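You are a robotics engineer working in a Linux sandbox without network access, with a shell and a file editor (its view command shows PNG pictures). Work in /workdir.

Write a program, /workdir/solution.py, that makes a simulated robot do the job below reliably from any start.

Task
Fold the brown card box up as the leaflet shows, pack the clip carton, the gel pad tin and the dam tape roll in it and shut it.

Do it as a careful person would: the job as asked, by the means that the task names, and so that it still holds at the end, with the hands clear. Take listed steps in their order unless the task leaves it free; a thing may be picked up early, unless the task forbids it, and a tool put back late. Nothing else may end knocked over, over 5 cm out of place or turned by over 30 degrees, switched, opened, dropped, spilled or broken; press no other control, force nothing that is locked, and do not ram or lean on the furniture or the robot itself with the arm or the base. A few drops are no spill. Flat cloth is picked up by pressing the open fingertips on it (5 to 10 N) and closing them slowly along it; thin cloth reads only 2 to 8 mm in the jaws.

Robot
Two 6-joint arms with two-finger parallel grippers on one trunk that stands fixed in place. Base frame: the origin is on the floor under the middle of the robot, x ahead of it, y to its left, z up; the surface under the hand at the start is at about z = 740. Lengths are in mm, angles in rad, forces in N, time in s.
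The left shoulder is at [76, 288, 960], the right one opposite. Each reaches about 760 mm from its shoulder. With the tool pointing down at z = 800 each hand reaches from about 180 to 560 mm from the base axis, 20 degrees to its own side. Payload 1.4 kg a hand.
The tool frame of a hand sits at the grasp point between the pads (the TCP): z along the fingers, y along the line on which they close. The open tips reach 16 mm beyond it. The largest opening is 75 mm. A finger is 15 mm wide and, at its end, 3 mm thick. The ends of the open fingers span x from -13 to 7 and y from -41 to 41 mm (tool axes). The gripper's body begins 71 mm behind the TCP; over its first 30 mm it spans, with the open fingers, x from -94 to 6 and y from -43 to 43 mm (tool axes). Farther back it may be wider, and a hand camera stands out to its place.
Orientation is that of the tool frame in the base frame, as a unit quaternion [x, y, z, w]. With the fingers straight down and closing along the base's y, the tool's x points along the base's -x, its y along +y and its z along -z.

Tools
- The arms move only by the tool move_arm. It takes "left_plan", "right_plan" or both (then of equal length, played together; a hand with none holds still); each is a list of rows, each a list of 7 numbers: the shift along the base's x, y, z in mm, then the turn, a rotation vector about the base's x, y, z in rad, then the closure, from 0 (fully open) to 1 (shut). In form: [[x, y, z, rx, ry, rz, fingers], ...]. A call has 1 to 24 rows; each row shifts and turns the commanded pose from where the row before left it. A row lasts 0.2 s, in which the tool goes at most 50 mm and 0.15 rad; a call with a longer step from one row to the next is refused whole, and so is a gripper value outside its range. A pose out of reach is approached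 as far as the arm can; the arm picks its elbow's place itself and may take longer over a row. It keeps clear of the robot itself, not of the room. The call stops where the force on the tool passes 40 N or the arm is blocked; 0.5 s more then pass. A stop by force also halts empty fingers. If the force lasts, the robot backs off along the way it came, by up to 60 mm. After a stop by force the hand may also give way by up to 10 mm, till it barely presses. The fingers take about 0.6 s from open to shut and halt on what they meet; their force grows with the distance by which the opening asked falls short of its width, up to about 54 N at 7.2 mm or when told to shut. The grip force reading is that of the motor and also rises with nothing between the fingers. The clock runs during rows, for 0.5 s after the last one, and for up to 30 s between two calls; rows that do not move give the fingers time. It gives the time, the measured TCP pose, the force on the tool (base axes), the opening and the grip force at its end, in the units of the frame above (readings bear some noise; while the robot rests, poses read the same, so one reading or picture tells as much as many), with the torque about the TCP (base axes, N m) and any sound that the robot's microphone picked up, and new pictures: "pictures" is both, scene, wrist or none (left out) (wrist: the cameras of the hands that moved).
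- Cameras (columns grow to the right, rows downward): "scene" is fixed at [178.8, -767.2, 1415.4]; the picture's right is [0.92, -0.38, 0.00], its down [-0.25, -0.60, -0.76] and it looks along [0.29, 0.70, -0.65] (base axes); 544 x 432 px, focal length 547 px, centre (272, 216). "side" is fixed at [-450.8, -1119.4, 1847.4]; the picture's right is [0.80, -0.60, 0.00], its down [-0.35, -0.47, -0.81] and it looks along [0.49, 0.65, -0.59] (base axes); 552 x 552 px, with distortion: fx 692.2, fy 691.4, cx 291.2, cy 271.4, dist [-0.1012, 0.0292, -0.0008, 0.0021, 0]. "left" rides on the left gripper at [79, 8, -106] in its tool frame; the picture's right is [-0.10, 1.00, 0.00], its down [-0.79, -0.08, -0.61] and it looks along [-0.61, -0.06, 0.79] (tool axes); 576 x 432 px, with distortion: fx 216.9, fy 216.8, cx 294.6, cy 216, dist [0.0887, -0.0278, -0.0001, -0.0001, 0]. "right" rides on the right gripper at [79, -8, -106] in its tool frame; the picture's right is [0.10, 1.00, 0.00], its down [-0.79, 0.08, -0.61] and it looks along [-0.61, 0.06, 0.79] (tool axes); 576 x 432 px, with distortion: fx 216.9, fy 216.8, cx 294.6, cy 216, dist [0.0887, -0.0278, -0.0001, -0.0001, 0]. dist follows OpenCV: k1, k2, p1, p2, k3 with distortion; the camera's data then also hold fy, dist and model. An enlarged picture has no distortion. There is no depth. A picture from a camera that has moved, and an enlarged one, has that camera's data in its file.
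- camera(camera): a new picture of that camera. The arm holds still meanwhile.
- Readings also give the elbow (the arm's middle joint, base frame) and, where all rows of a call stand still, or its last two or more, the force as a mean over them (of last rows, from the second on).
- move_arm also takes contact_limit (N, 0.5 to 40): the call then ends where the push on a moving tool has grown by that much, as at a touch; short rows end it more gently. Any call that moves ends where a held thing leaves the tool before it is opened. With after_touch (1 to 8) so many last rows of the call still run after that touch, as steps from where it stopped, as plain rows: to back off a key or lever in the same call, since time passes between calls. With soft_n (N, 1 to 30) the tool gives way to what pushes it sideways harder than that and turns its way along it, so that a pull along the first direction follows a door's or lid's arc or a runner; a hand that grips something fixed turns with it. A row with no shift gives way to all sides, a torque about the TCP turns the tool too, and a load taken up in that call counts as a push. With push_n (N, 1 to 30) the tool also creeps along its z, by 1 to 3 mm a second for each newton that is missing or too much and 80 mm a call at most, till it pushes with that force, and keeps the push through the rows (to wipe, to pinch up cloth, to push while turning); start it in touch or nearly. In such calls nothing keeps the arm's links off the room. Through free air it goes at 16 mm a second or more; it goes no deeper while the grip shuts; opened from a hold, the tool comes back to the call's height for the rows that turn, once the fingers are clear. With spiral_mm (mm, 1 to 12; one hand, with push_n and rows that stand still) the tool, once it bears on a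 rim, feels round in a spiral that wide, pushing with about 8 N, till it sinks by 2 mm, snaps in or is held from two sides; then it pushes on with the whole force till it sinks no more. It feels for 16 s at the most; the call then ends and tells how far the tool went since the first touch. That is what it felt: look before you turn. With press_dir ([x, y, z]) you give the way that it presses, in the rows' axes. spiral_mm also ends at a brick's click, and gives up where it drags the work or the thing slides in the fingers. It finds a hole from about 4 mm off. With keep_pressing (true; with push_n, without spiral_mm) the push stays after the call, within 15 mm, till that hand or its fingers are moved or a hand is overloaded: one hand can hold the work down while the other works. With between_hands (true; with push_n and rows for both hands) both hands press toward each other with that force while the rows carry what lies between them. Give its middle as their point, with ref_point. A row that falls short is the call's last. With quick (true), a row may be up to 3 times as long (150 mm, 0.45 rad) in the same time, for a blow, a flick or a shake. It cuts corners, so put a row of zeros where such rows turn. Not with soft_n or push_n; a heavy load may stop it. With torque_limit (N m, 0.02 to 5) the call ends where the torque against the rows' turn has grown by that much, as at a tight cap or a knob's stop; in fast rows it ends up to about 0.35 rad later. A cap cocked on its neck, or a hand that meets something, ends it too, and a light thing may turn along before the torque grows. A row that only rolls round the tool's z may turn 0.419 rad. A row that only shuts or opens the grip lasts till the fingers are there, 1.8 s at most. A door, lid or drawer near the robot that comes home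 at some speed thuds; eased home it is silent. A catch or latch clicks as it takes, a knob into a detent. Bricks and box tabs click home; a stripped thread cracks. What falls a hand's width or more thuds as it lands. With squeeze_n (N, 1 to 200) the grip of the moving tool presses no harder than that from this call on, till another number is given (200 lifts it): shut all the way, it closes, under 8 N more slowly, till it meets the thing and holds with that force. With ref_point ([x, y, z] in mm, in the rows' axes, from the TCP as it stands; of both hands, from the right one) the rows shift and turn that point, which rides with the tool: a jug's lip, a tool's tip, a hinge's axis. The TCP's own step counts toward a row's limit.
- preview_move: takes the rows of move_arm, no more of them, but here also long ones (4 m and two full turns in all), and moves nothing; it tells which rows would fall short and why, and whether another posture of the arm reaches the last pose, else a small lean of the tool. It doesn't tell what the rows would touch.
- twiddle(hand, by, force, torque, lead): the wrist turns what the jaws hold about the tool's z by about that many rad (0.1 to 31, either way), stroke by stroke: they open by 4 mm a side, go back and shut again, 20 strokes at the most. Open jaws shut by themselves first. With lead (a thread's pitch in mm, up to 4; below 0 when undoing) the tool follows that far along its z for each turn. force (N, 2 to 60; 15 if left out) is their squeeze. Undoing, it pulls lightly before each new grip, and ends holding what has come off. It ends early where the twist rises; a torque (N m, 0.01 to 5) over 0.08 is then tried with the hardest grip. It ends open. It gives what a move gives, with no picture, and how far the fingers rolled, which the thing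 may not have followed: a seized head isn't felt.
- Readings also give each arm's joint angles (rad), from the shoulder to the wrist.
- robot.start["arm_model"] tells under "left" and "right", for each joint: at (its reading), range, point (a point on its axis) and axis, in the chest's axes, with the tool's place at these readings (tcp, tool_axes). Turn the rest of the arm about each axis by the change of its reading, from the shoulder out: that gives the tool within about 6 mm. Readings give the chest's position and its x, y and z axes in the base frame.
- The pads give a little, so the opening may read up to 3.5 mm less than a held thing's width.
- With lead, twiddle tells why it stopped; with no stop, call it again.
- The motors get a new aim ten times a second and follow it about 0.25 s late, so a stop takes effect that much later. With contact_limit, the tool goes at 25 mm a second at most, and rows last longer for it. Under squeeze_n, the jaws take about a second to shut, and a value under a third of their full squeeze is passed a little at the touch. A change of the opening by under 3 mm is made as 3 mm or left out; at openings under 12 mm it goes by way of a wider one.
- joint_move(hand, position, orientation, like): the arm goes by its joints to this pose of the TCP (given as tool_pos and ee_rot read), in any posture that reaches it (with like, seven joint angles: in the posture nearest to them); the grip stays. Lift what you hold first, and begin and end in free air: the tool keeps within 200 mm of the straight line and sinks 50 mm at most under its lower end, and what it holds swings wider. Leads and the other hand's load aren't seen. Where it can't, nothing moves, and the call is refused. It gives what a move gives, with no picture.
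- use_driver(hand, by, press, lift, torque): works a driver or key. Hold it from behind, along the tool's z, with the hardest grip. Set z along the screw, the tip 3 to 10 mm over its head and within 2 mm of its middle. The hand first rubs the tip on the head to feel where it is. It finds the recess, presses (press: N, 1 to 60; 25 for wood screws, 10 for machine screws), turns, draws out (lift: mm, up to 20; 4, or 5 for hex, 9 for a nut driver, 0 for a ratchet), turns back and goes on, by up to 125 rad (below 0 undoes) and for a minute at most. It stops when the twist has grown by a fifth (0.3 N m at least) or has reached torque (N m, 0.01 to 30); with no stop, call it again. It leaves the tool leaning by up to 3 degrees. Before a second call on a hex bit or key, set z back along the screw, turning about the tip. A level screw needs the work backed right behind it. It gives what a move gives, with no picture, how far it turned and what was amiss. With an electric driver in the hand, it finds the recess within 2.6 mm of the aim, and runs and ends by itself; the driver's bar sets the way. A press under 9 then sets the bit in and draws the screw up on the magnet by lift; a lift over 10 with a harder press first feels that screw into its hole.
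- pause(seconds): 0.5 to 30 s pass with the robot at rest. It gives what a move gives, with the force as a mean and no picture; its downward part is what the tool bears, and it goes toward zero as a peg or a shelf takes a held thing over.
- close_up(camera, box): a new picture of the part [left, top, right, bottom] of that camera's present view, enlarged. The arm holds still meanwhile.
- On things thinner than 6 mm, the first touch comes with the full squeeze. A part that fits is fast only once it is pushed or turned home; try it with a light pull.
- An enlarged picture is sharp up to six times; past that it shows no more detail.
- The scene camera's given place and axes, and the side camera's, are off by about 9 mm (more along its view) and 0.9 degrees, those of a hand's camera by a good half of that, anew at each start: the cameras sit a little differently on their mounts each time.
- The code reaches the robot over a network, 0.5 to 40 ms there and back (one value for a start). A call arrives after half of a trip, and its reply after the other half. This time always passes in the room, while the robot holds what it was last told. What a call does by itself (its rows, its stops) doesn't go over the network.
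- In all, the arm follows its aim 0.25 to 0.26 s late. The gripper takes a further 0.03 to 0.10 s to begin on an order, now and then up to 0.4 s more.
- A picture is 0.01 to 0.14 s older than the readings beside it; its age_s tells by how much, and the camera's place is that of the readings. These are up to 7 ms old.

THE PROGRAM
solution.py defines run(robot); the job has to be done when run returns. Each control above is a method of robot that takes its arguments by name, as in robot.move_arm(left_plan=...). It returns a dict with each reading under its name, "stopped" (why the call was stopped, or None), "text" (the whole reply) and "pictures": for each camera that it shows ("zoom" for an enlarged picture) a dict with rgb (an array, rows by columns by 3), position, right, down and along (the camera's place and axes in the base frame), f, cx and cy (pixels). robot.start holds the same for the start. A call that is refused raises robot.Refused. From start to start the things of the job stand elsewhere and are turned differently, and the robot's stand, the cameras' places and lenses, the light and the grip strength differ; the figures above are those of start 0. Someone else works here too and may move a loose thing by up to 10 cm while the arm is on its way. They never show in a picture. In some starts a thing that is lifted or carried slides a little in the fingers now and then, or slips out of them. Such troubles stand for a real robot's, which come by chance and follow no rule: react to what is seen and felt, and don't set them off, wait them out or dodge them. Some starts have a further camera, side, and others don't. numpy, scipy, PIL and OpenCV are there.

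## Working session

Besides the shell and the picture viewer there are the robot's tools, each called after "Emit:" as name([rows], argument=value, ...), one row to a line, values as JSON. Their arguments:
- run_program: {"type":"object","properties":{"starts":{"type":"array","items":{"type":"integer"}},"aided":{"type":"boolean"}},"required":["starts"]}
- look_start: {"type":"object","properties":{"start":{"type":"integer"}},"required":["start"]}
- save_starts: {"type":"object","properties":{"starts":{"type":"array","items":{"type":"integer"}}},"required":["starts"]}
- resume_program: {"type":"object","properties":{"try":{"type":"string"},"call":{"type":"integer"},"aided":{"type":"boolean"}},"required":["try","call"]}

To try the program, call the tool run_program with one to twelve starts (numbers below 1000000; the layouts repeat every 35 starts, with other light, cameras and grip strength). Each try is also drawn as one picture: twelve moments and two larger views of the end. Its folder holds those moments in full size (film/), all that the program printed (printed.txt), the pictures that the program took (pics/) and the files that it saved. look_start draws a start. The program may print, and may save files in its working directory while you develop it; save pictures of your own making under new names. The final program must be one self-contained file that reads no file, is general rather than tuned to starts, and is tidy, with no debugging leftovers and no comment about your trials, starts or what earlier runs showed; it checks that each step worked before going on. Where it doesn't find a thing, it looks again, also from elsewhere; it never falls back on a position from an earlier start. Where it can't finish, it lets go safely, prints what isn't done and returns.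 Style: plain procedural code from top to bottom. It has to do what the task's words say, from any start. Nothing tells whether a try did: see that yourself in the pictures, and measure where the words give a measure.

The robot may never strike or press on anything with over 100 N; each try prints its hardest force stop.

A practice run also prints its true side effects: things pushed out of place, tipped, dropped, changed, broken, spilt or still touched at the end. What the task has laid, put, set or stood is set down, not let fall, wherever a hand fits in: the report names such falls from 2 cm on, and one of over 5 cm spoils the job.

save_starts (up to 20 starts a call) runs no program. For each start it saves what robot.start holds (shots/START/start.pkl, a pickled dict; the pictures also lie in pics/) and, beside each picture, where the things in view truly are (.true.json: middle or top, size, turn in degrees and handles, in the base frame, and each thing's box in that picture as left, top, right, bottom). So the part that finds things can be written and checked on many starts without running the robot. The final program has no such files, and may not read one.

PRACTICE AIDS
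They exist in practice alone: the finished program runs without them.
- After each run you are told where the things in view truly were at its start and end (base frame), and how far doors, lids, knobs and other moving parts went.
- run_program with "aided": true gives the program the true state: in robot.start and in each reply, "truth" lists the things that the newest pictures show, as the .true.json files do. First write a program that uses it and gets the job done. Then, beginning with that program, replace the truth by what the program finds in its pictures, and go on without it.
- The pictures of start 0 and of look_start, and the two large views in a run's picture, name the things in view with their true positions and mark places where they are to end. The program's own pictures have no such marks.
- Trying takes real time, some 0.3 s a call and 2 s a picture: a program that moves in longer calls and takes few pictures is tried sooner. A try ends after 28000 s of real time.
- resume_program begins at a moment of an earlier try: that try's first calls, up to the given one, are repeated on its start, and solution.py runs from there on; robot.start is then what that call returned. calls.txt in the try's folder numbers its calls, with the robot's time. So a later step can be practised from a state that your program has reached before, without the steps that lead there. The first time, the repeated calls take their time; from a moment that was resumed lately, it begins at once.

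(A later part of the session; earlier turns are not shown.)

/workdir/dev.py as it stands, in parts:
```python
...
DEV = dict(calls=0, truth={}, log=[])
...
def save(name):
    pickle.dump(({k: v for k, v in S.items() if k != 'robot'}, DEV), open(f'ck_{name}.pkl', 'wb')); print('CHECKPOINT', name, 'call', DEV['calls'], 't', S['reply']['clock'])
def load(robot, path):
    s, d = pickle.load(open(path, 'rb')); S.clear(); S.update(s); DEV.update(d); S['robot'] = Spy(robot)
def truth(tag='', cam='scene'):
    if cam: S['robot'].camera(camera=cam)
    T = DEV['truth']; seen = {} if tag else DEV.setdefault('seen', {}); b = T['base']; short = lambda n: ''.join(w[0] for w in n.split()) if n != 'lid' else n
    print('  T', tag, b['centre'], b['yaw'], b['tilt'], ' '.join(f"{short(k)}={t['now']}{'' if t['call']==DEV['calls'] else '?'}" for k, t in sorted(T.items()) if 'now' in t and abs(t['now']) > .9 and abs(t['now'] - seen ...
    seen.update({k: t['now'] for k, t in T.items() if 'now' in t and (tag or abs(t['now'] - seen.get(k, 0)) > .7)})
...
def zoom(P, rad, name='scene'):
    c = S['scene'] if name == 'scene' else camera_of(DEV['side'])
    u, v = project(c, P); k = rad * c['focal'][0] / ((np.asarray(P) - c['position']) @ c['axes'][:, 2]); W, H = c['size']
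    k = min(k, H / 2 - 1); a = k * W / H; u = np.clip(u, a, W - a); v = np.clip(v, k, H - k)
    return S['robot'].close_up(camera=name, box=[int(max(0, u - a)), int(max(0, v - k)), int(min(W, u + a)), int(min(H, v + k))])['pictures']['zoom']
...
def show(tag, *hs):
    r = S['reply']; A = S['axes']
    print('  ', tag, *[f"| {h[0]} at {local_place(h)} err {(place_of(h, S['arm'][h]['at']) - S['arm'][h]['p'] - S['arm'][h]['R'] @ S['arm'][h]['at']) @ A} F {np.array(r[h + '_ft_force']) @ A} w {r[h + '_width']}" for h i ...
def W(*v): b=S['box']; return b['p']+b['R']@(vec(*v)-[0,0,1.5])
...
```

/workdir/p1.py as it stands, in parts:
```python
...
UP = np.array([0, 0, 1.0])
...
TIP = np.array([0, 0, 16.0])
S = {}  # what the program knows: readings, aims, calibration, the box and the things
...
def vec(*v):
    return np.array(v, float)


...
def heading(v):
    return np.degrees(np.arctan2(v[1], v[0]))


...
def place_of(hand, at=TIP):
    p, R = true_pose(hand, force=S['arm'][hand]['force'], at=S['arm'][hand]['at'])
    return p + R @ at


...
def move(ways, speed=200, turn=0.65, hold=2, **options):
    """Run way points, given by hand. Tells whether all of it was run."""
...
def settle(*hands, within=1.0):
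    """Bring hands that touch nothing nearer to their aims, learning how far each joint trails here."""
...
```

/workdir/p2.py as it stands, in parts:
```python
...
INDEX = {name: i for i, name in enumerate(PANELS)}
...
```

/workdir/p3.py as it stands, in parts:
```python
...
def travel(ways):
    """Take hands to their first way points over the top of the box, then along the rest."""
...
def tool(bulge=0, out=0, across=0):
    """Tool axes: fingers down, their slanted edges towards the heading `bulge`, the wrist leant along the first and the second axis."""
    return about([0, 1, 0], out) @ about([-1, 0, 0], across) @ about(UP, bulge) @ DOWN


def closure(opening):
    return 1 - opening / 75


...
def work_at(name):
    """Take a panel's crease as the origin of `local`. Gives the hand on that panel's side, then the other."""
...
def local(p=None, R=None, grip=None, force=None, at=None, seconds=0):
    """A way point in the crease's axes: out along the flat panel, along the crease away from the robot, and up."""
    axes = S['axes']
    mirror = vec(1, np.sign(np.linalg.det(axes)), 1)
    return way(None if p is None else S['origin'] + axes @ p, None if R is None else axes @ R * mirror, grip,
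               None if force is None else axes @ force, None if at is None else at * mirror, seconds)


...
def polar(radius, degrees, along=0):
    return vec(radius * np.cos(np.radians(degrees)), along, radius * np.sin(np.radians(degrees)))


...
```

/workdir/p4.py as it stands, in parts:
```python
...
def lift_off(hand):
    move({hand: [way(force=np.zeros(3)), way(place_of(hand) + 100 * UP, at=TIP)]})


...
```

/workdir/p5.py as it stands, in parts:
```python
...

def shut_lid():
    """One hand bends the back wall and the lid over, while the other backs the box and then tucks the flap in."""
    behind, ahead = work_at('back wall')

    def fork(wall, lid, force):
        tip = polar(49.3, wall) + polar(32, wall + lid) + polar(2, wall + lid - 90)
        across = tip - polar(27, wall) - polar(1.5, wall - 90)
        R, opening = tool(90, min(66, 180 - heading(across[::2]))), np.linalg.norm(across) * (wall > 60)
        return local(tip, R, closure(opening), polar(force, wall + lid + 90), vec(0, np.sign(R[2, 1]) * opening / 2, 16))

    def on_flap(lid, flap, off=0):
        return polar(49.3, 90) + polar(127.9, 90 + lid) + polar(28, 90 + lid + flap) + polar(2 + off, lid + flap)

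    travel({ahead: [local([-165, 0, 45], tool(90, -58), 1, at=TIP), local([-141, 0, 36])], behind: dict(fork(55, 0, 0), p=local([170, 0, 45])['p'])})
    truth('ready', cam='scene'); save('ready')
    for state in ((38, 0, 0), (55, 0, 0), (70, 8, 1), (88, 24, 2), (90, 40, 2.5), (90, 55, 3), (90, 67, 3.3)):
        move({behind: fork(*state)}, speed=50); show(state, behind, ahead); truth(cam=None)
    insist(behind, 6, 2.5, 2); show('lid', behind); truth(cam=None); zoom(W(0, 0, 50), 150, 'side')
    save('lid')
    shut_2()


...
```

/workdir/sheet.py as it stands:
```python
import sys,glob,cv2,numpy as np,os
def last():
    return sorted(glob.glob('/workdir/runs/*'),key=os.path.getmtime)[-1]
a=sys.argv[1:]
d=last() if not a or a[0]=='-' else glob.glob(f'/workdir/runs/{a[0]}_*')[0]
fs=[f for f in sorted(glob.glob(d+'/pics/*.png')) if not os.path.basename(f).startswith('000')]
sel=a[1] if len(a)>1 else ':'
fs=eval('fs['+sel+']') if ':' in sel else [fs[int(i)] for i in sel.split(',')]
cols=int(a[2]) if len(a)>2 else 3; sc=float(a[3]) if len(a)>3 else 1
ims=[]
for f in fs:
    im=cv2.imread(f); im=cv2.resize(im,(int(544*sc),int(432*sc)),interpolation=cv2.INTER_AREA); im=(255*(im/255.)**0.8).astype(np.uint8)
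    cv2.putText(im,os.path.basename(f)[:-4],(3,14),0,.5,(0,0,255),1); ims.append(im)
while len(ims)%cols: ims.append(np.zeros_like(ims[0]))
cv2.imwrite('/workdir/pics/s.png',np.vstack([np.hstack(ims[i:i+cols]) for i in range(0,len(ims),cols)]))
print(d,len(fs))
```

```bash
cd /workdir; cat runs/060_start12/printed.txt | cut -c1-220; python sheet.py 060 : 3 0.8
```

```text
  T  [372.0, -27.0, 741.0] 0.0 0 wt=87.8
   at | l at [167.3   0.3 126.1] err [ 1.8  0.3 -1.4] F [ 2.  -0.3  2.4] w 50.0 gap 539
  T  [373.0, -27.0, 742.0] 0.0 1 ls=90.0
   grip | l at [167.    0.2 125.6] err [ 1.5  0.2 -1.9] F [1.  1.2 3.1] w 1.9 gap 539
  T  [372.0, -31.0, 752.0] -1.0 9 bw=37.0 lid=1.6 lf=34.6
   0.3 | l at [164.    0.9 116.4] err [-3.8  0.9  1.9] F [ 1.5  0.7 -3.6] w 1.9 gap 518
  T  [376.0, -30.0, 764.0] 0.0 19 lf=75.0 rbe=85.6
   0.7 | l at [157.7   2.2  92. ] err [-4.8  2.2  0.5] F [ 2.3 -4.2  0.7] w 1.9 gap 446
  T  [377.0, -22.0, 775.0] 1.0 29 bw=37.7 lf=115.0
   1.0 | l at [151.    2.   58.5] err [-2.8  2.   0. ] F [ 5.2 -3.7  1.6] w 1.9 gap 375
  T  [377.0, -21.0, 774.0] 1.0 29 
  T  [375.0, -25.0, 764.0] 0.0 19 lf=99.2
  T  [375.0, -28.0, 754.0] 0.0 10 lf=84.1
  T  [374.0, -30.0, 742.0] 0.0 0 lf=68.1
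  T  [374.0, -30.0, 741.0] 0.0 0 
  T flap [374.0, -30.0, 741.0] 0.0 0 bw=37.7 fw=89.4 iw=91.4 lbe=90.3 lfe=90.0? llw=88.7 ls=90.0 lf=67.4 rbe=85.4 rfe=89.9? rlw=89.2 rs=89.2? wt=87.8
CHECKPOINT flap call 387 t 738.0
  T ready [374.0, -30.0, 741.0] 0.0 0 bw=37.7 fw=89.4 iw=91.4 lbe=90.3 lfe=90.0? llw=88.7 ls=90.0 lf=67.4 rbe=85.4? rfe=89.9? rlw=89.2 rs=89.2 wt=87.8
CHECKPOINT ready call 389 t 742.3
   (38, 0, 0) | l at [69.1  1.  49.6] err [3.8 1.  1.1] F [ 4.8  4.6 -0.6] w 0.0 | r at [-143.7   -1.9   31.1] err [-2.7 -1.9 -4.9] F [-3.1  1.   1.9] w 0.0 gap 209
  T  [374.0, -36.0, 751.0] -1.0 8 bw=48.5
   (55, 0, 0) | l at [49.2 -1.5 61.8] err [ 1.  -1.5 -3.6] F [ 2.4  4.7 -2.6] w 0.0 | r at [-143.8   -2.    30.9] err [-2.8 -2.  -5.1] F [-0.7  0.7  1.5] w 0.0 gap 190
  T  [375.0, -33.0, 741.0] -1.0 0 bw=51.5 lf=67.3 rbe=86.5
   (70, 8, 1) | l at [26.7 -2.4 74. ] err [ 1.2 -2.4 -3.2] F [ 1.9 -1.2  3. ] w 54.8 | r at [-143.8   -2.1   30.8] err [-2.8 -2.1 -5.2] F [-0.6  0.8  2.3] w 0.0 gap 178
  T  [376.0, -33.0, 743.0] 0.0 1 bw=68.2 rbe=87.9
   (88, 24, 2) | l at [-6.3  0.1 75.5] err [ 2.1  0.1 -4.2] F [2.9 1.  2.7] w 54.8 | r at [-143.9   -2.3   30.6] err [-2.9 -2.3 -5.4] F [-1.8  1.1  1.8] w 0.0 gap 145
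  T  [376.0, -28.0, 756.0] 0.0 12 bw=87.8 rbe=89.4
   (90, 40, 2.5) | l at [-10.7   1.   66.3] err [ 8.4  1.  -8.8] F [ 6.5 -4.8  4.4] w 51.6 | r at [-146.8   -0.9   28.5] err [-5.8 -0.9 -7.5] F [-3.4  1.4  1.8] w 0.0 gap 143
  T  [377.0, -34.0, 751.0] 1.0 8 bw=90.5
   (90, 55, 3) | l at [-12.3   7.6  58.6] err [ 12.8   7.6 -10.7] F [ 7.1 -0.6 -1.5] w 51.6 | r at [-150.7    0.7   25.7] err [ -9.7   0.7 -10.3] F [-4.3  0.4  1.3] w 0.0 gap 147
  T  [379.0, -40.0, 747.0] 0.0 5 
   (90, 67, 3.3) | l at [-11.7   6.9  48.4] err [ 16.9   6.9 -15.2] F [ 8.  -0.8 -0.2] w 47.2 | r at [-151.7    1.3   25.4] err [-10.7   1.3 -10.6] F [-5.6  2.   2.4] w 0.0 gap 150
  T  [379.0, -43.0, 741.0] 0.0 0 rbe=90.2
   lid | l at [-21.1   2.9  64. ] err [7.6 2.9 0.4] F [10.9  0.7 -1.6] w 47.0 gap 146
  T  [377.0, -46.0, 750.0] 2.0 7 lbe=92.7 rbe=92.4
CHECKPOINT lid call 399 t 756.5
   front | l at [-40.2 -10.6  73.2] err [-11.6 -10.6   9.6] F [ 1.1 -1.8 -2.9] w 47.5 | r at [-147.7   -1.6   90.1] err [-0.2 -1.6  0.4] F [-1.6  3.8  0.1] w 0.0 gap 119
  T  [362.0, -133.0, 742.0] -2.0 0 bw=52.7 lbe=91.8 rbe=86.6
   67 | l at [-32.3  -0.4  61.6] err [-3.7 -0.4 -2.1] F [-0.6 -2.9  1. ] w 47.5 | r at [-139.1   -2.3   80.6] err [ 0.  -2.3 -0.5] F [-1.4  1.3  1.6] w 0.0 gap 121
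  T  [362.0, -134.0, 741.0] -2.0 0 bw=50.1
   78 | l at [-32.3  -0.2  61.4] err [-3.6 -0.2 -2.3] F [ 0.2 -1.9  0.4] w 47.5 | r at [-134.1   -1.9   78.1] err [ 1.5 -1.9  0.5] F [-1.7  0.7  2.4] w 0.0 gap 115
  T  [362.0, -134.0, 741.0] -2.0 0 
   88 | l at [-32.3  -0.1  61.3] err [-3.7 -0.1 -2.4] F [ 0.7 -3.4  0.9] w 47.5 | r at [-127.6   -2.2   76.6] err [ 3.9 -2.2  1.7] F [-0.8  1.7  2.2] w 0.0 gap 108
  T  [362.0, -134.0, 741.0] -2.0 0 
   98 | l at [-32.7  -0.2  61.4] err [-4.  -0.2 -2.2] F [ 0.5 -3.5 -0.3] w 47.5 | r at [-122.5   -3.8   72.7] err [ 4.5 -3.8 -0. ] F [-0.8  0.4  1.2] w 0.0 gap 102
  T  [362.0, -134.0, 742.0] -2.0 0 
   108 | l at [-33.   -0.4  61.4] err [-4.3 -0.4 -2.3] F [ 1.3 -2.8  1. ] w 47.5 | r at [-115.5   -2.7   73.3] err [ 6.7 -2.7  1.7] F [-0.8  1.2  1.9] w 0.0 gap 95
  T  [362.0, -134.0, 741.0] -2.0 0 
   72 | l at [-33.4   2.3  60. ] err [-3.6  2.3 -1. ] F [ 2.  -3.2 -1.1] w 47.5 | r at [-118.5   -3.6   61.1] err [ 6.1 -3.6  0.2] F [ 0.2 -0.4  2.2] w 0.0 gap 95
  T  [363.0, -136.0, 741.0] -3.0 0 
   77 | l at [-34.4   1.4  55.3] err [-3.7  1.4 -3.1] F [ 1.8 -2.9 -3.3] w 44.6 | r at [-119.6   -2.2   50.8] err [ 5.6 -2.2  0.8] F [1.  1.  3.2] w 0.0 gap 94
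  T  [363.0, -138.0, 742.0] -3.0 0 
CHECKPOINT tucked call 409 t 767.7
   away | l at [-30.2   1.9  50.6] err [ 0.5  1.9 -7.8] F [ 0.3 -1.6 -1.1] w 44.6 | r at [-110.4   -1.9   98.6] err [ 1.6 -1.9 -1.4] F [-2.  -5.4  0.8] w 0.0 gap 104
  T  [363.0, -138.0, 741.0] -3.0 0 bw=48.3
   down | l at [-23.5   0.6  40.1] err [  8.5   0.6 -11.2] F [ 3.1 -3.1 -1.4] w 41.6 | r at [-119.4   -6.4   36.8] err [ -7.4  -6.4 -14.2] F [0.4 0.9 2.1] w 0.0 gap 102
  T  [363.0, -139.0, 741.0] -3.0 0 
   press | l at [-23.9   0.6  40.4] err [  8.1   0.6 -10.9] F [ 2.6 -3.4 -1.5] w 41.6 | r at [-137.1  -12.5   12.5] err [-25.1 -12.5 -38.5] F [0.8 0.7 3. ] w 0.0 gap 121
  T  [363.0, -139.0, 741.0] -3.0 0 
  T  [363.0, -140.0, 741.0] -4.0 0 
  T  [363.0, -140.0, 741.0] -4.0 0 bw=45.3
  T end [363.0, -140.0, 741.0] -4.0 0 bw=45.3 fw=89.4 iw=92.0 lbe=91.7 lfe=90.0? llw=88.6 ls=89.9 lf=67.2 rbe=86.2 rfe=89.6? rlw=89.1 rs=89.1? wt=87.2
/workdir/runs/060_start12 12
```

View /workdir/pics/s.png

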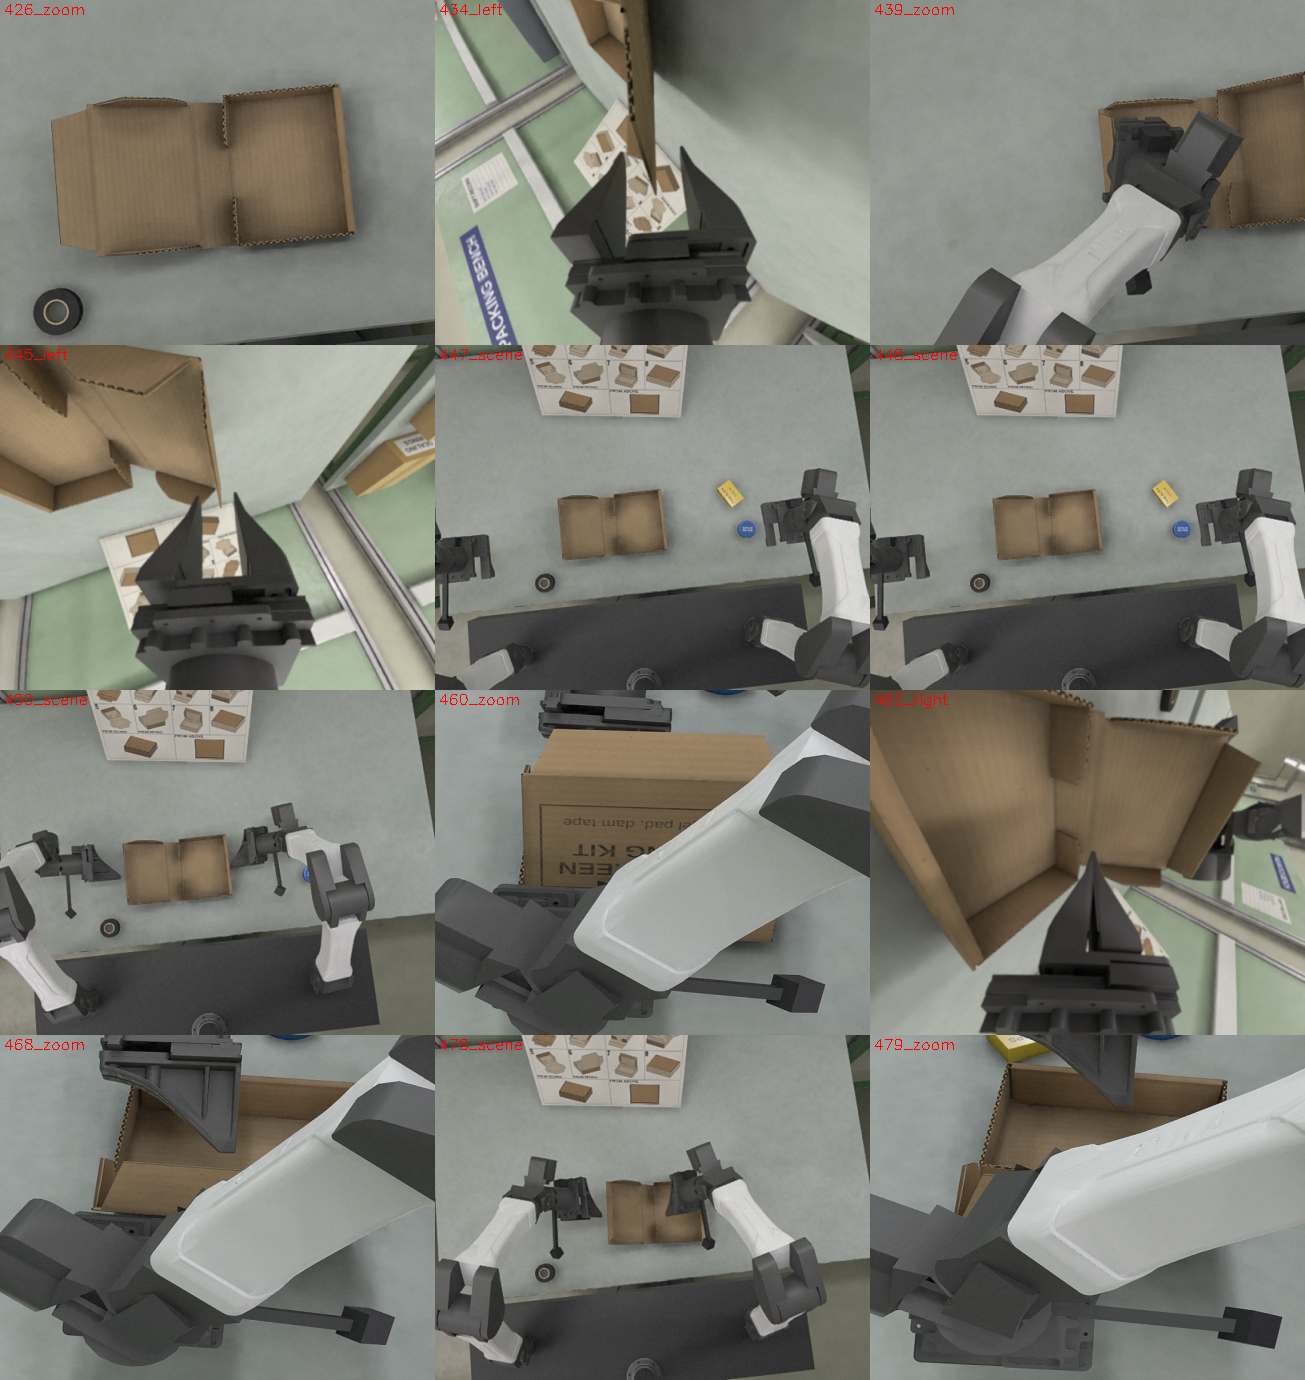

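```bash
cd /workdir; python - <<'E'
s=open('p5.py').read()
s=s[:s.index('def shut_lid')]+'''def behind_lid(wall, lid, force=None):
    """The way point of a hand with one fingertip on the lid and the other behind the back wall."""
    tip = polar(49.3, wall) + polar(58, wall + lid) + polar(2, wall + lid - 90)
    across = tip - polar(36, wall) - polar(2.5, wall - 90)
    R, opening = tool(90, min(66, 180 - heading(across[::2]))), np.linalg.norm(across) * (wall > 60)
    return local(tip, R, closure(opening), force, vec(0, np.sign(R[2, 1]) * opening / 2, 16))


def on_flap(lid, flap, off=0):
    return polar(49.3, 90) + polar(127.9, 90 + lid) + polar(24, 90 + lid + flap) + polar(2 + off, lid + flap)


def shut_lid():
    """One hand bends the back wall and the lid over, while the other holds the box down and then tucks the flap in."""
    behind, ahead = work_at('back wall')
    travel({ahead: local([-100, 87, 58], tool(90, -50), 1, at=TIP), behind: dict(behind_lid(50, 0), p=local([170, 0, 55])['p'])})
    settle(ahead)
    move({ahead: [local([-100, 87, 49]), local(force=-9 * UP)]}, speed=30); show('hold', ahead); truth(cam=ahead)
    for wall, lid, force in ((38, 0, 0), (55, 0, 0.3), (72, 5, 0.8), (88, 20, 1.3), (90, 40, 2), (90, 58, 2.5)):
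        move({behind: behind_lid(wall, lid, polar(force, wall + lid + 90))}, speed=60); show((wall, lid), behind, ahead); truth(cam=None)
    zoom(W(0, 0, 50), 150)
    save('lid')
    shut_2()


def shut_2():
    behind, ahead = work_at('back wall')
    flap = S['box']['angles'][INDEX['lid flap']]
    move({behind: local(force=vec(-0.7, 0, -2.5))})
    move({ahead: [local(force=np.zeros(3)), local([-106, 87, 58]), local([-175, 87, 75]), local(on_flap(60, flap, 30), tool(90, -58)), local(on_flap(60, flap, 8))]}, speed=80); show('front', behind, ahead); truth(cam=ahead)
    for angle in np.linspace(flap, 112, 4):
        push = (angle - flap) / 12
        move({ahead: local(on_flap(60, angle), force=vec(push, 0, 0)), behind: local(force=vec(-0.7 * push - 0.7, 0, -2.5))}, speed=30); show(round(angle), behind, ahead); truth(cam=None)
    truth(cam=ahead)
    for lid in (68, 76):
        move({ahead: local(on_flap(lid, 108)), behind: behind_lid(90, lid)}, speed=30); show(lid, behind, ahead); truth(cam=None)
    truth(cam=ahead)
    save('tucked')
    move({ahead: [local(force=np.zeros(3)), local([-170, 0, 75]), local([-150, 0, 115]), local([-112, 0, 100], tool(90, -35))], behind: local(force=vec(-1.5, 0, -4))}, speed=60); show('away', behind, ahead); truth(cam=None)
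    move({ahead: local([-112, 0, 51], force=-4 * UP), behind: behind_lid(90, 90)}, speed=30); show('down', behind, ahead); truth(cam=None)
    move({ahead: local(force=-12 * UP)}); show('press', behind, ahead); truth(cam=None)
    S['robot'].pause(seconds=10); truth(cam=None)
    move({behind: [local(force=np.zeros(3)), local([-30, 0, 110])]}); truth(cam=None)
    lift_off(ahead); truth('end'); zoom(W(0, 0, 50), 150, 'side')
'''
open('p5.py','w').write(s)
E
cat > x4.py <<'E'
def run(robot):
    load(robot,'/workdir/runs/060_start12/ck_flap.pkl')
    shut_lid()
E
./mk.sh p1.py p2.py p3.py p4.py p5.py dev.py x4.py; python dry.py -v 2>&1 | cut -c1-130
```

```text
   line 1124 shut_lid ['r m=0.35 x=173 c=20', 'l m=0.18 x=173 c=28'] gap=277 [array([463., -73., 810.]), array([376., 224., 803.])
   line 1126 shut_lid ['r m=0.68 x=356 c=13'] gap=277 [array([463., -73., 801.])]
!! line 1128 shut_lid ['l m=0.36 x=269 c=-1'] gap=198 [array([376., 139., 812.])]
!! line 1128 shut_lid ['l m=0.36 x=269 c=-9'] gap=180 [array([376., 117., 835.])]
!! line 1128 shut_lid ['l m=0.37 x=269 c=-28'] gap=162 [array([376.,  98., 818.])]
!! line 1128 shut_lid ['l m=0.39 x=269 c=-45'] gap=125 [array([376.,  54., 820.])]
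!! line 1128 shut_lid ['l m=0.51 x=269 c=-46'] gap=110 [array([376.,  36., 816.])]
!! line 1128 shut_lid ['l m=0.68 x=269 c=-22'] gap=104 [array([376.,  27., 812.])]
!! line 1137 shut_2 ['l m=0.85 x=269 c=-10'] gap=104 [array([376.,  27., 812.])]
   line 1138 shut_2 ['r m=0.52 x=269 c=13'] gap=104 [array([ 376., -110.,  857.])]
!! line 1141 shut_2 ['r m=0.53 x=269 c=46', 'l m=0.85 x=269 c=-10'] gap=107 [array([ 376., -106.,  850.]), array([376.,  27., 812.
!! line 1141 shut_2 ['r m=0.53 x=269 c=43', 'l m=0.85 x=269 c=-10'] gap=102 [array([ 376., -102.,  845.]), array([376.,  27., 812.
!! line 1141 shut_2 ['r m=0.53 x=269 c=41', 'l m=0.85 x=269 c=-10'] gap=96 [array([376., -97., 842.]), array([376.,  27., 812.])]
!! line 1141 shut_2 ['r m=0.54 x=269 c=41', 'l m=0.85 x=269 c=-10'] gap=90 [array([376., -91., 840.]), array([376.,  27., 812.])]
!! line 1144 shut_2 ['r m=0.54 x=269 c=23', 'l m=0.90 x=269 c=-7'] gap=89 [array([376., -97., 823.]), array([376.,  23., 809.])]
!! line 1144 shut_2 ['r m=0.53 x=269 c=20', 'l m=0.98 x=269 c=2'] gap=88 [array([376., -99., 806.]), array([376.,  20., 806.])]
   line 1147 shut_2 ['r m=0.51 x=269 c=20', 'l m=0.98 x=269 c=8'] gap=79 [array([376., -82., 855.]), array([376.,  20., 806.])]
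   line 1148 shut_2 ['r m=0.95 x=269 c=16', 'l m=0.77 x=269 c=9'] gap=69 [array([376., -82., 806.]), array([376.,  15., 801.])]
   line 1149 shut_2 ['r m=0.95 x=269 c=16'] gap=69 [array([376., -82., 806.])]
   line 1151 shut_2 ['l m=0.61 x=269 c=20'] gap=69 [array([376.,  43., 859.])]
   line 792 lift_off ['r m=0.79 x=269 c=16'] gap=90 [array([376., -81., 907.])]
dry ok
```

Emit:
resume_program(try="060_start12", call=387, aided=true)

```text
start 12: the program ran to its end; ended at 795 s after 33 calls; force stops 0; side effects: none; picture: runs/061_start12/film.png
truly, at the start (base frame, mm): brown card box middle [316.0, -39.0, 741.0], turned -86.0 degrees; clip carton middle [433.0, -305.0, 750.0], turned 31.0 degrees; brown card box inside top [318.0, -39.0, 743.0], turned -86.0 degrees; gel pad tin middle [323.0, -341.0, 749.0], turned -97.0 degrees; dam tape roll middle [405.0, 160.0, 749.0], turned -166.0 degrees; brown card box left side middle [308.0, 72.0, 741.0], turned to 0.0 degrees (shut 90.0, open 0.0); brown card box left front ear middle [214.0, 65.0, 741.0], turned to -0.0 degrees (shut 90.0, open 0.0); brown card box front wall middle [223.0, -46.0, 741.0], turned to -0.0 degrees (shut 90.0, open 0.0); brown card box wall top middle [195.0, -48.0, 741.0], turned to -0.0 degrees (shut 90.0, open 0.0); brown card box inner wall middle [168.0, -50.0, 741.0], turned to -0.0 degrees (shut 90.0, open 0.0); brown card box left back ear middle [401.0, 78.0, 741.0], turned to 0.0 degrees (shut 90.0, open 0.0); brown card box back wall middle [410.0, -33.0, 741.0], turned to -0.0 degrees (shut 90.0, open 0.0); brown card box right side middle [324.0, -150.0, 741.0], turned to 0.0 degrees (shut 90.0, open 0.0); brown card box right front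 ear middle [229.0, -157.0, 741.0], turned to -0.0 degrees (shut 90.0, open 0.0); brown card box left lid wing middle [494.0, 74.0, 741.0], turned to 0.0 degrees (shut 90.0, open 0.0); brown card box right back ear middle [417.0, -143.0, 741.0], turned to 0.0 degrees (shut 90.0, open 0.0)
truly, at the end (base frame, mm): brown card box middle [330.0, -250.0, 782.0], turned 0.0 degrees; clip carton middle [433.0, -320.0, 750.0], turned 18.0 degrees; brown card box inside top [330.0, -248.0, 783.0], turned 0.0 degrees; gel pad tin middle [323.0, -341.0, 749.0], turned -97.0 degrees; dam tape roll middle [231.0, 260.0, 749.0], turned 80.0 degrees; brown card box lid flap middle [329.0, -10.0, 763.0], turned to 67.1 degrees (shut 90.0, open 0.0); brown card box right lid wing middle [412.0, -78.0, 762.0], turned to 89.1 degrees (shut 90.0, open 0.0); brown card box lid middle [329.0, -81.0, 743.0], turned to 1.4 degrees (shut 90.0, open 0.0); brown card box right back ear middle [389.0, -180.0, 762.0], turned to 85.7 degrees (shut 90.0, open 0.0); brown card box back wall middle [330.0, -169.0, 741.0], turned to 36.3 degrees (shut 90.0, open 0.0); brown card box left back ear middle [271.0, -183.0, 763.0], turned to 90.3 degrees (shut 90.0, open 0.0); brown card box left lid wing middle [247.0, -79.0, 761.0], turned to 88.6 degrees (shut 90.0, open 0.0); brown card box right side middle [417.0, -235.0, 802.0], turned to 89.1 degrees (shut 90.0, open 0.0); brown card box wall top middle [331.0, -274.0, 861.0], turned to 87.7 degrees (shut 90.0, open 0.0); brown card box left side middle [244.0, -236.0, 802.0], turned to 89.9 degrees (shut 90.0, open 0.0); brown card box inner wall middle [331.0, -285.0, 839.0], turned to 91.5 degrees (shut 90.0, open 0.0)
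truly, parts that move: brown card box left side turns from 90 (shut) to 0 (open) degrees: 0 at the start, 0 to 90.1 on the way, 89.9 at the end; brown card box left front ear turns from 90 (shut) to 0 (open) degrees: -0 at the start, -0 to -0 on the way, -0 at the end; brown card box front wall turns from 90 (shut) to 0 (open) degrees: -0 at the start, -0 to 89.4 on the way, 89.4 at the end; brown card box wall top turns from 90 (shut) to 0 (open) degrees: -0 at the start, -0 to 87.8 on the way, 87.7 at the end; brown card box inner wall turns from 90 (shut) to 0 (open) degrees: -0 at the start, -0 to 91.5 on the way, 91.5 at the end; brown card box left back ear turns from 90 (shut) to 0 (open) degrees: 0 at the start, 0 to 90.4 on the way, 90.3 at the end; brown card box back wall turns from 90 (shut) to 0 (open) degrees: -0 at the start, -0 to 90.5 on the way, 36.3 at the end; brown card box right side turns from 90 (shut) to 0 (open) degrees: 0 at the start, 0 to 89.2 on the way, 89.1 at the end
1 t 758.6
   front | l at [-42.   -3.9  70.8] err [  6.2  -3.9 -10.9] F [ 1.5 -0.5 -1.5] w 68.9 | r at [-138.3    1.6  102. ] err [-2.4  1.6 -4.6] F [-1.2  0.   2.3] w 0.0 gap 124
  T  [371.0, -155.0, 742.0] 14.0 0 bw=54.5 lid=3.0 rbe=86.7
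   67 | l at [-42.1  -3.8  71. ] err [  6.1  -3.8 -10.7] F [ 0.1 -0.1 -2.5] w 68.9 | r at [-132.8    1.3   97.4] err [-1.8  1.3 -2.9] F [-0.7  0.5  3.8] w 0.0 gap 117
  T  [371.0, -155.0, 742.0] 14.0 0 
   82 | l at [-43.9  -2.3  71.5] err [  4.2  -2.3 -10.2] F [ 1.2 -0.6 -2.1] w 68.9 | r at [-127.3    0.5   93. ] err [-0.2  0.5 -2.5] F [-1.8  1.9  2.2] w 0.0 gap 109
  T  [371.0, -157.0, 742.0] 14.0 0 
   97 | l at [-44.9  -2.6  71.7] err [  3.2  -2.6 -10.1] F [ 1.5 -1.1 -2.4] w 68.9 | r at [-119.1   -0.9   91.1] err [ 2.8 -0.9 -0.8] F [-1.3  0.1  2.9] w 0.0 gap 99
  T  [371.0, -158.0, 742.0] 14.0 0 
   112 | l at [-47.2  -1.5  73. ] err [ 0.9 -1.5 -8.7] F [ 2.7 -1.4 -2.2] w 68.9 | r at [-110.6   -2.4   89.2] err [ 5.5 -2.4 -0.5] F [-1.8  0.6  2.5] w 0.0 gap 88
  T  [370.0, -160.0, 742.0] 13.0 0 
  T  [370.0, -160.0, 742.0] 13.0 0 
   68 | l at [-58.7   1.3  67.5] err [-5.6  1.3 -5.4] F [ 3.1 -6.1  1.7] w 65.9 | r at [-115.5   -6.3   75.7] err [ 6.7 -6.3  2.3] F [ 1.7 -1.1  2.1] w 0.0 gap 79
  T  [365.0, -190.0, 741.0] 10.0 0 bw=50.2
   76 | l at [-60.6   5.   61.4] err [-4.8  5.  -3.9] F [ 5.3 -4.5  1.2] w 65.9 | r at [-116.8   -4.5   64. ] err [ 7.6 -4.5  7.8] F [-0.2  0.8  3.3] w 0.0 gap 77
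  T  [359.0, -203.0, 741.0] 7.0 0 bw=46.3 lid=4.2
  T  [359.0, -203.0, 741.0] 7.0 0 
CHECKPOINT tucked call 412 t 772.8
   away | l at [-53.6   3.2  51.1] err [  2.1   3.2 -14.1] F [ 2.8 -2.6  2.2] w 65.9 | r at [-112.2   -3.6   97.4] err [-0.2 -3.6 -2.6] F [-2.1 -5.6  0.8] w 0.0 gap 84
  T  [357.0, -210.0, 741.0] 6.0 0 bw=43.0 lid=2.0
   down | l at [-42.2  -2.5  30.7] err [ 15.8  -2.5 -20.6] F [ 7.6 -6.4  0.3] w 62.6 | r at [-118.3   -6.4   44.5] err [-6.3 -6.4 -6.5] F [-0.3  1.4  5.5] w 0.0 gap 82
  T  [344.0, -235.0, 760.0] 2.0 15 bw=37.0 lid=9.7 lf=70.5 rbe=85.9
   press | l at [-47.   -2.5  32.6] err [ 11.   -2.5 -18.7] F [ 5.  -5.7  0.9] w 62.9 | r at [-138.1  -16.4   14.7] err [-26.1 -16.4 -36.3] F [0.  0.2 3.3] w 0.0 gap 86
  T  [331.0, -254.0, 776.0] 0.0 30 bw=36.3 lid=2.0 lf=73.9
  T  [330.0, -254.0, 776.0] 0.0 30 lf=75.5
  T  [330.0, -250.0, 782.0] 0.0 36 lf=67.1
  T end [330.0, -250.0, 782.0] 0.0 36 bw=36.3 fw=89.4? iw=91.5 lbe=90.3 lfe=90.0? llw=88.6 ls=89.9 lid=1.4 lf=67.1 rbe=85.7 rfe=89.6? rlw=89.1 rs=89.1 wt=87.7
```

```bash
cd /workdir; cat runs/061_start12/printed.txt | cut -c1-220 | head -28; python sheet.py 061 1: 3 0.8
```

```text
   hold | r at [-100.    85.3   47.9] err [ 0.  -1.7 -1.1] F [ 1.4  2.4 11.4] w 0.0 gap 279
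  T  [374.0, -30.0, 741.0] 0.0 0 
   (38, 0) | l at [85.5  0.1 61.8] err [-0.3  0.1 -2.7] F [ 2.7  4.2 -2.9] w 0.0 | r at [-99.9  85.3  47.9] err [ 0.1 -1.7 -1.1] F [ 0.8  1.8 10.2] w 0.0 gap 198
  T  [374.0, -30.0, 742.0] 0.0 0 bw=39.3 lf=67.3
   (55, 0) | l at [63.4 -0.2 83.5] err [ 0.2 -0.2 -3.2] F [ 2.6  4.9 -2.8] w 0.0 | r at [-99.9  85.4  47.8] err [ 0.1 -1.6 -1.2] F [ 0.7  1.4 10.9] w 0.0 gap 181
  T  [374.0, -30.0, 742.0] 0.0 0 bw=54.1 rbe=86.7
   (72, 5) | l at [ 29.4  -0.2 100.1] err [-0.8 -0.2 -2.8] F [2.4 1.1 2.7] w 71.8 | r at [-99.9  85.5  47.9] err [ 0.1 -1.5 -1.1] F [-0.2  1.7 10.2] w 0.0 gap 162
  T  [374.0, -30.0, 742.0] 0.0 0 bw=73.8 lid=2.7 rbe=88.4
   (88, 20) | l at [-11.9  -1.8 100.7] err [ 2.4 -1.8 -4.3] F [3.2 0.  3.6] w 71.8 | r at [-100.    85.1   47.9] err [-0.  -1.9 -1.1] F [ 0.   1.1 10.2] w 0.0 gap 128
  T  [372.0, -34.0, 742.0] 3.0 0 bw=90.5 lid=9.9 rbe=90.1
   (90, 40) | l at [-34.2  -1.9  90.2] err [ 1.6 -1.9 -4.8] F [ 2.9 -1.7 -2.7] w 71.8 | r at [-100.3   84.5   48. ] err [-0.3 -2.5 -1. ] F [ 1.4  0.9 11.3] w 0.0 gap 112
  T  [360.0, -64.0, 742.0] 20.0 0 lid=14.8
   (90, 58) | l at [-41.3  -9.4  71.1] err [  6.8  -9.4 -10.6] F [ 3.4 -1.9 -1.8] w 68.9 | r at [-102.7   84.    47.9] err [-2.7 -3.  -1.1] F [-1.9  1.2 10.9] w 0.0 gap 116
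  T  [362.0, -84.0, 742.0] 29.0 0 lid=9.6
CHECKPOINT lid call 401 t 758.6
   front | l at [-42.   -3.9  70.8] err [  6.2  -3.9 -10.9] F [ 1.5 -0.5 -1.5] w 68.9 | r at [-138.3    1.6  102. ] err [-2.4  1.6 -4.6] F [-1.2  0.   2.3] w 0.0 gap 124
  T  [371.0, -155.0, 742.0] 14.0 0 bw=54.5 lid=3.0 rbe=86.7
   67 | l at [-42.1  -3.8  71. ] err [  6.1  -3.8 -10.7] F [ 0.1 -0.1 -2.5] w 68.9 | r at [-132.8    1.3   97.4] err [-1.8  1.3 -2.9] F [-0.7  0.5  3.8] w 0.0 gap 117
  T  [371.0, -155.0, 742.0] 14.0 0 
   82 | l at [-43.9  -2.3  71.5] err [  4.2  -2.3 -10.2] F [ 1.2 -0.6 -2.1] w 68.9 | r at [-127.3    0.5   93. ] err [-0.2  0.5 -2.5] F [-1.8  1.9  2.2] w 0.0 gap 109
  T  [371.0, -157.0, 742.0] 14.0 0 
   97 | l at [-44.9  -2.6  71.7] err [  3.2  -2.6 -10.1] F [ 1.5 -1.1 -2.4] w 68.9 | r at [-119.1   -0.9   91.1] err [ 2.8 -0.9 -0.8] F [-1.3  0.1  2.9] w 0.0 gap 99
  T  [371.0, -158.0, 742.0] 14.0 0 
   112 | l at [-47.2  -1.5  73. ] err [ 0.9 -1.5 -8.7] F [ 2.7 -1.4 -2.2] w 68.9 | r at [-110.6   -2.4   89.2] err [ 5.5 -2.4 -0.5] F [-1.8  0.6  2.5] w 0.0 gap 88
  T  [370.0, -160.0, 742.0] 13.0 0 
  T  [370.0, -160.0, 742.0] 13.0 0 
   68 | l at [-58.7   1.3  67.5] err [-5.6  1.3 -5.4] F [ 3.1 -6.1  1.7] w 65.9 | r at [-115.5   -6.3   75.7] err [ 6.7 -6.3  2.3] F [ 1.7 -1.1  2.1] w 0.0 gap 79
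  T  [365.0, -190.0, 741.0] 10.0 0 bw=50.2
/workdir/runs/061_start12 7
```

```bash
cd /workdir; python - <<'E'
s=open('p5.py').read()
s=s.replace("return local(tip, R, closure(opening), force, vec(0, np.sign(R[2, 1]) * opening / 2, 16))","return local(tip + [0, 66, 0], R, closure(opening), force, vec(0, np.sign(R[2, 1]) * opening / 2, 16))")
s=s.replace("polar(24, 90 + lid + flap) + polar(2 + off, lid + flap)","polar(24, 90 + lid + flap) + polar(2 + off, lid + flap, 54)")
s=s.replace("p=local([170, 0, 55])['p'])})\n    settle(ahead)","p=local([170, 66, 55])['p'])})\n    settle(ahead, behind)")
s=s.replace("""    for wall, lid, force in ((38, 0, 0), (55, 0, 0.3), (72, 5, 0.8), (88, 20, 1.3), (90, 40, 2), (90, 58, 2.5)):
        move({behind: behind_lid(wall, lid, polar(force, wall + lid + 90))}, speed=60); show((wall, lid), behind, ahead); truth(cam=None)
""","""    move({behind: [behind_lid(wall, lid, polar(force, wall + lid + 90)) for wall, lid, force in ((38, 0, 0), (55, 0, 0.3), (72, 2, 0.8), (90, 6, 1.5))]}, speed=60); show('up', behind, ahead); truth(cam=None)
    force = 2.5
    for lid in (20, 34, 48, 59, 59, 59):
        move({behind: behind_lid(90, lid, polar(force, 190 + lid))}, speed=40); show((lid, round(force, 1)), behind, ahead); truth(cam=None)
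        short = (S['arm'][behind]['p'] + S['arm'][behind]['R'] @ S['arm'][behind]['at'] - place_of(behind, S['arm'][behind]['at'])) @ S['axes'] @ polar(1, 180 + lid)
        force = np.clip(force + 0.25 * short, 1, 7)
        if lid == 59 and abs(short) < 1.5:
            break
""")
s=s.replace("    save('lid')\n    shut_2()","    save('lid')\n    if 'Fake' in str(S['robot'].r) or DEV['truth']['lid']['now'] > 45: shut_2()")
s=s.replace("move({behind: local(force=vec(-0.7, 0, -2.5))})","down = np.linalg.norm(S['arm'][behind]['force'])\n    move({behind: local(force=down * vec(-0.3, 0, -1))})")
s=s.replace("behind: local(force=vec(-0.7 * push - 0.7, 0, -2.5))","behind: local(force=vec(-0.7 * push - 0.3 * down, 0, -down))")
s=s.replace("local([-170, 0, 75]), local([-150, 0, 115])","local([-170, 54, 75]), local([-150, 0, 115])").replace("local([-30, 0, 110])","local([-30, 66, 110])")
open('p5.py','w').write(s)
E
./mk.sh p1.py p2.py p3.py p4.py p5.py dev.py x4.py; python dry.py -v 2>&1 | cut -c1-130 | grep -v "^!! .*m=0.[2-9]" 
```

```text
   line 1126 shut_lid ['r m=0.68 x=356 c=13'] gap=265 [array([463., -73., 801.])]
   line 1145 shut_2 ['r m=0.52 x=323 c=13'] gap=72 [array([ 430., -110.,  857.])]
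   line 1155 shut_2 ['r m=0.95 x=269 c=16', 'l m=0.55 x=335 c=3'] gap=83 [array([376., -82., 806.]), array([442.,  15., 801.])]
   line 1156 shut_2 ['r m=0.95 x=269 c=16'] gap=83 [array([376., -82., 806.])]
   line 1158 shut_2 ['l m=0.41 x=335 c=18'] gap=83 [array([442.,  43., 859.])]
   line 792 lift_off ['r m=0.79 x=269 c=16'] gap=106 [array([376., -81., 907.])]
dry ok
```

Emit:
resume_program(try="060_start12", call=387, aided=true)

```text
start 12: the program ran to its end; ended at 795 s after 32 calls; force stops 0; side effects: none; picture: runs/062_start12/film.png
truly, at the start (base frame, mm): brown card box middle [316.0, -39.0, 741.0], turned -86.0 degrees; clip carton middle [433.0, -305.0, 750.0], turned 31.0 degrees; brown card box inside top [318.0, -39.0, 743.0], turned -86.0 degrees; gel pad tin middle [323.0, -341.0, 749.0], turned -97.0 degrees; dam tape roll middle [405.0, 160.0, 749.0], turned -166.0 degrees; brown card box left side middle [308.0, 72.0, 741.0], turned to 0.0 degrees (shut 90.0, open 0.0); brown card box left front ear middle [214.0, 65.0, 741.0], turned to -0.0 degrees (shut 90.0, open 0.0); brown card box front wall middle [223.0, -46.0, 741.0], turned to -0.0 degrees (shut 90.0, open 0.0); brown card box wall top middle [195.0, -48.0, 741.0], turned to -0.0 degrees (shut 90.0, open 0.0); brown card box inner wall middle [168.0, -50.0, 741.0], turned to -0.0 degrees (shut 90.0, open 0.0); brown card box left back ear middle [401.0, 78.0, 741.0], turned to 0.0 degrees (shut 90.0, open 0.0); brown card box back wall middle [410.0, -33.0, 741.0], turned to -0.0 degrees (shut 90.0, open 0.0); brown card box right side middle [324.0, -150.0, 741.0], turned to 0.0 degrees (shut 90.0, open 0.0); brown card box right front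 ear middle [229.0, -157.0, 741.0], turned to -0.0 degrees (shut 90.0, open 0.0); brown card box left lid wing middle [494.0, 74.0, 741.0], turned to 0.0 degrees (shut 90.0, open 0.0); brown card box right back ear middle [417.0, -143.0, 741.0], turned to 0.0 degrees (shut 90.0, open 0.0)
truly, at the end (base frame, mm): brown card box middle [375.0, -31.0, 741.0], turned 0.0 degrees; clip carton middle [433.0, -305.0, 750.0], turned 31.0 degrees; brown card box inside top [375.0, -29.0, 743.0], turned 0.0 degrees; gel pad tin middle [323.0, -341.0, 749.0], turned -97.0 degrees; dam tape roll middle [231.0, 260.0, 749.0], turned 80.0 degrees; brown card box right back ear middle [434.0, 35.0, 766.0], turned to 89.4 degrees (shut 90.0, open 0.0); brown card box wall top middle [374.0, -97.0, 791.0], turned to 87.7 degrees (shut 90.0, open 0.0); brown card box right lid wing middle [457.0, -26.0, 769.0], turned to 89.0 degrees (shut 90.0, open 0.0); brown card box back wall middle [375.0, 40.0, 766.0], turned to 87.6 degrees (shut 90.0, open 0.0); brown card box lid middle [375.0, -23.0, 787.0], turned to 95.4 degrees (shut 90.0, open 0.0); brown card box right side middle [461.0, -31.0, 766.0], turned to 89.8 degrees (shut 90.0, open 0.0); brown card box inner wall middle [374.0, -93.0, 767.0], turned to 91.5 degrees (shut 90.0, open 0.0); brown card box front wall middle [374.0, -100.0, 766.0], turned to 89.4 degrees (shut 90.0, open 0.0); brown card box lid flap middle [374.0, -88.0, 764.0], turned to 84.3 degrees (shut 90.0, open 0.0); brown card box left front ear middle [317.0, -96.0, 766.0], turned to 89.6 degrees (shut 90.0, open 0.0); brown card box right front ear middle [431.0, -97.0, 766.0], turned to 89.6 degrees (shut 90.0, open 0.0)
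truly, parts that move: brown card box left side turns from 90 (shut) to 0 (open) degrees: 0 at the start, 0 to 90 on the way, 89.9 at the end; brown card box left front ear turns from 90 (shut) to 0 (open) degrees: -0 at the start, -0 to 89.6 on the way, 89.6 at the end; brown card box front wall turns from 90 (shut) to 0 (open) degrees: -0 at the start, -0 to 89.4 on the way, 89.4 at the end; brown card box wall top turns from 90 (shut) to 0 (open) degrees: -0 at the start, -0 to 87.8 on the way, 87.7 at the end; brown card box inner wall turns from 90 (shut) to 0 (open) degrees: -0 at the start, -0 to 91.5 on the way, 91.5 at the end; brown card box left back ear turns from 90 (shut) to 0 (open) degrees: 0 at the start, 0 to 90.3 on the way, 89.4 at the end; brown card box back wall turns from 90 (shut) to 0 (open) degrees: -0 at the start, -0 to 90.5 on the way, 87.6 at the end; brown card box right side turns from 90 (shut) to 0 (open) degrees: 0 at the start, 0 to 89.8 on the way, 89.8 at the end

CHECKPOINT lid call 400 t 758.2
   front | l at [-46.1  67.6  79.3] err [ 2.6  1.6 -1.5] F [ 2.7 -6.6  2.6] w 68.0 | r at [-138.2   55.1  104. ] err [-2.3  1.1 -2.6] F [-1.4  1.2  2.3] w 0.0 gap 118
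  T  [374.0, -31.0, 741.0] 0.0 0 
   67 | l at [-46.2  67.7  79.3] err [ 2.5  1.7 -1.5] F [ 3.9 -6.   2. ] w 68.0 | r at [-133.7   54.9   99.1] err [-2.7  0.9 -1.1] F [-2.   0.7  3.3] w 0.0 gap 113
  T  [374.0, -31.0, 741.0] 0.0 0 lf=70.4
   82 | l at [-46.2  67.7  79. ] err [ 2.5  1.7 -1.8] F [ 3.8 -4.7  3. ] w 68.0 | r at [-128.7   55.    95.4] err [-1.7  1.  -0.1] F [-1.9  1.7  1.8] w 0.0 gap 107
  T  [374.0, -31.0, 741.0] 0.0 0 lf=81.6
   97 | l at [-46.3  67.6  78.9] err [ 2.4  1.6 -2. ] F [ 3.3 -3.8  2.5] w 67.8 | r at [-123.    55.1   91. ] err [-1.   1.1 -0.9] F [-3.3 -0.1  2.8] w 0.0 gap 100
  T  [374.0, -31.0, 741.0] 0.0 0 lf=95.4
   112 | l at [-47.4  67.4  78.8] err [ 1.3  1.4 -2.1] F [ 5.  -3.9  3.1] w 67.8 | r at [-116.2   56.3   89.8] err [-0.1  2.3  0. ] F [-4.4  0.1  3.5] w 0.0 gap 92
  T  [374.0, -31.0, 741.0] 0.0 0 lid=58.2 lf=110.0
  T  [374.0, -31.0, 741.0] 0.0 0 
   68 | l at [-55.4  67.8  73.9] err [-2.4  1.8  1. ] F [ 5.4 -8.1  2.8] w 68.0 | r at [-120.8   51.8   71.8] err [ 1.5 -2.2 -1.7] F [-1.6  0.1  2.1] w 0.0 gap 86
  T  [374.0, -31.0, 741.0] 0.0 0 lid=65.9 lf=113.0
   76 | l at [-58.3  68.   66.1] err [-2.5  2.   0.8] F [ 5.9 -7.   3.6] w 64.8 | r at [-122.6   51.    52.7] err [ 1.9 -3.  -3.4] F [-1.3  0.1  1.7] w 0.0 gap 84
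  T  [374.0, -31.0, 741.0] 0.0 0 lid=73.6 lf=113.9
  T  [374.0, -31.0, 741.0] 0.0 0 
CHECKPOINT tucked call 411 t 771.9
   away | l at [-56.1  68.4  58.6] err [-0.3  2.4 -6.7] F [ 3.7 -7.3  3.1] w 65.1 | r at [-110.9   -0.8   98.5] err [ 1.1 -0.8 -1.5] F [-1.3 -6.3  0.3] w 0.0 gap 104
  T  [374.0, -30.0, 741.0] 0.0 0 bw=87.5 lid=84.4 lf=92.8
   down | l at [-58.4  68.9  47.5] err [-0.4  2.9 -3.8] F [ 6.9 -8.3  3.8] w 62.1 | r at [-117.5   -5.1   44.4] err [-5.5 -5.1 -6.6] F [-1.2  0.7  7.3] w 0.0 gap 85
  T  [374.0, -31.0, 741.0] 0.0 0 bw=88.4 lid=94.6 lf=85.2 rs=89.7
   press | l at [-58.3  69.   47.5] err [-0.3  3.  -3.8] F [ 6.2 -8.8  3.1] w 61.8 | r at [-117.3   -5.6   43.4] err [-5.3 -5.6 -7.6] F [-1.2 -1.2 14.2] w 0.0 gap 86
  T  [374.0, -31.0, 741.0] 0.0 0 
  T  [375.0, -31.0, 741.0] 0.0 0 bw=87.6 lid=95.4 lf=84.3
  T  [375.0, -31.0, 741.0] 0.0 0 
  T end [375.0, -31.0, 741.0] 0.0 0 bw=87.6 fw=89.4 iw=91.5 lbe=89.4 lfe=90.0? llw=88.5? ls=89.9? lid=95.4 lf=84.3 rbe=89.4 rfe=89.6 rlw=89.0 rs=89.8 wt=87.7
```

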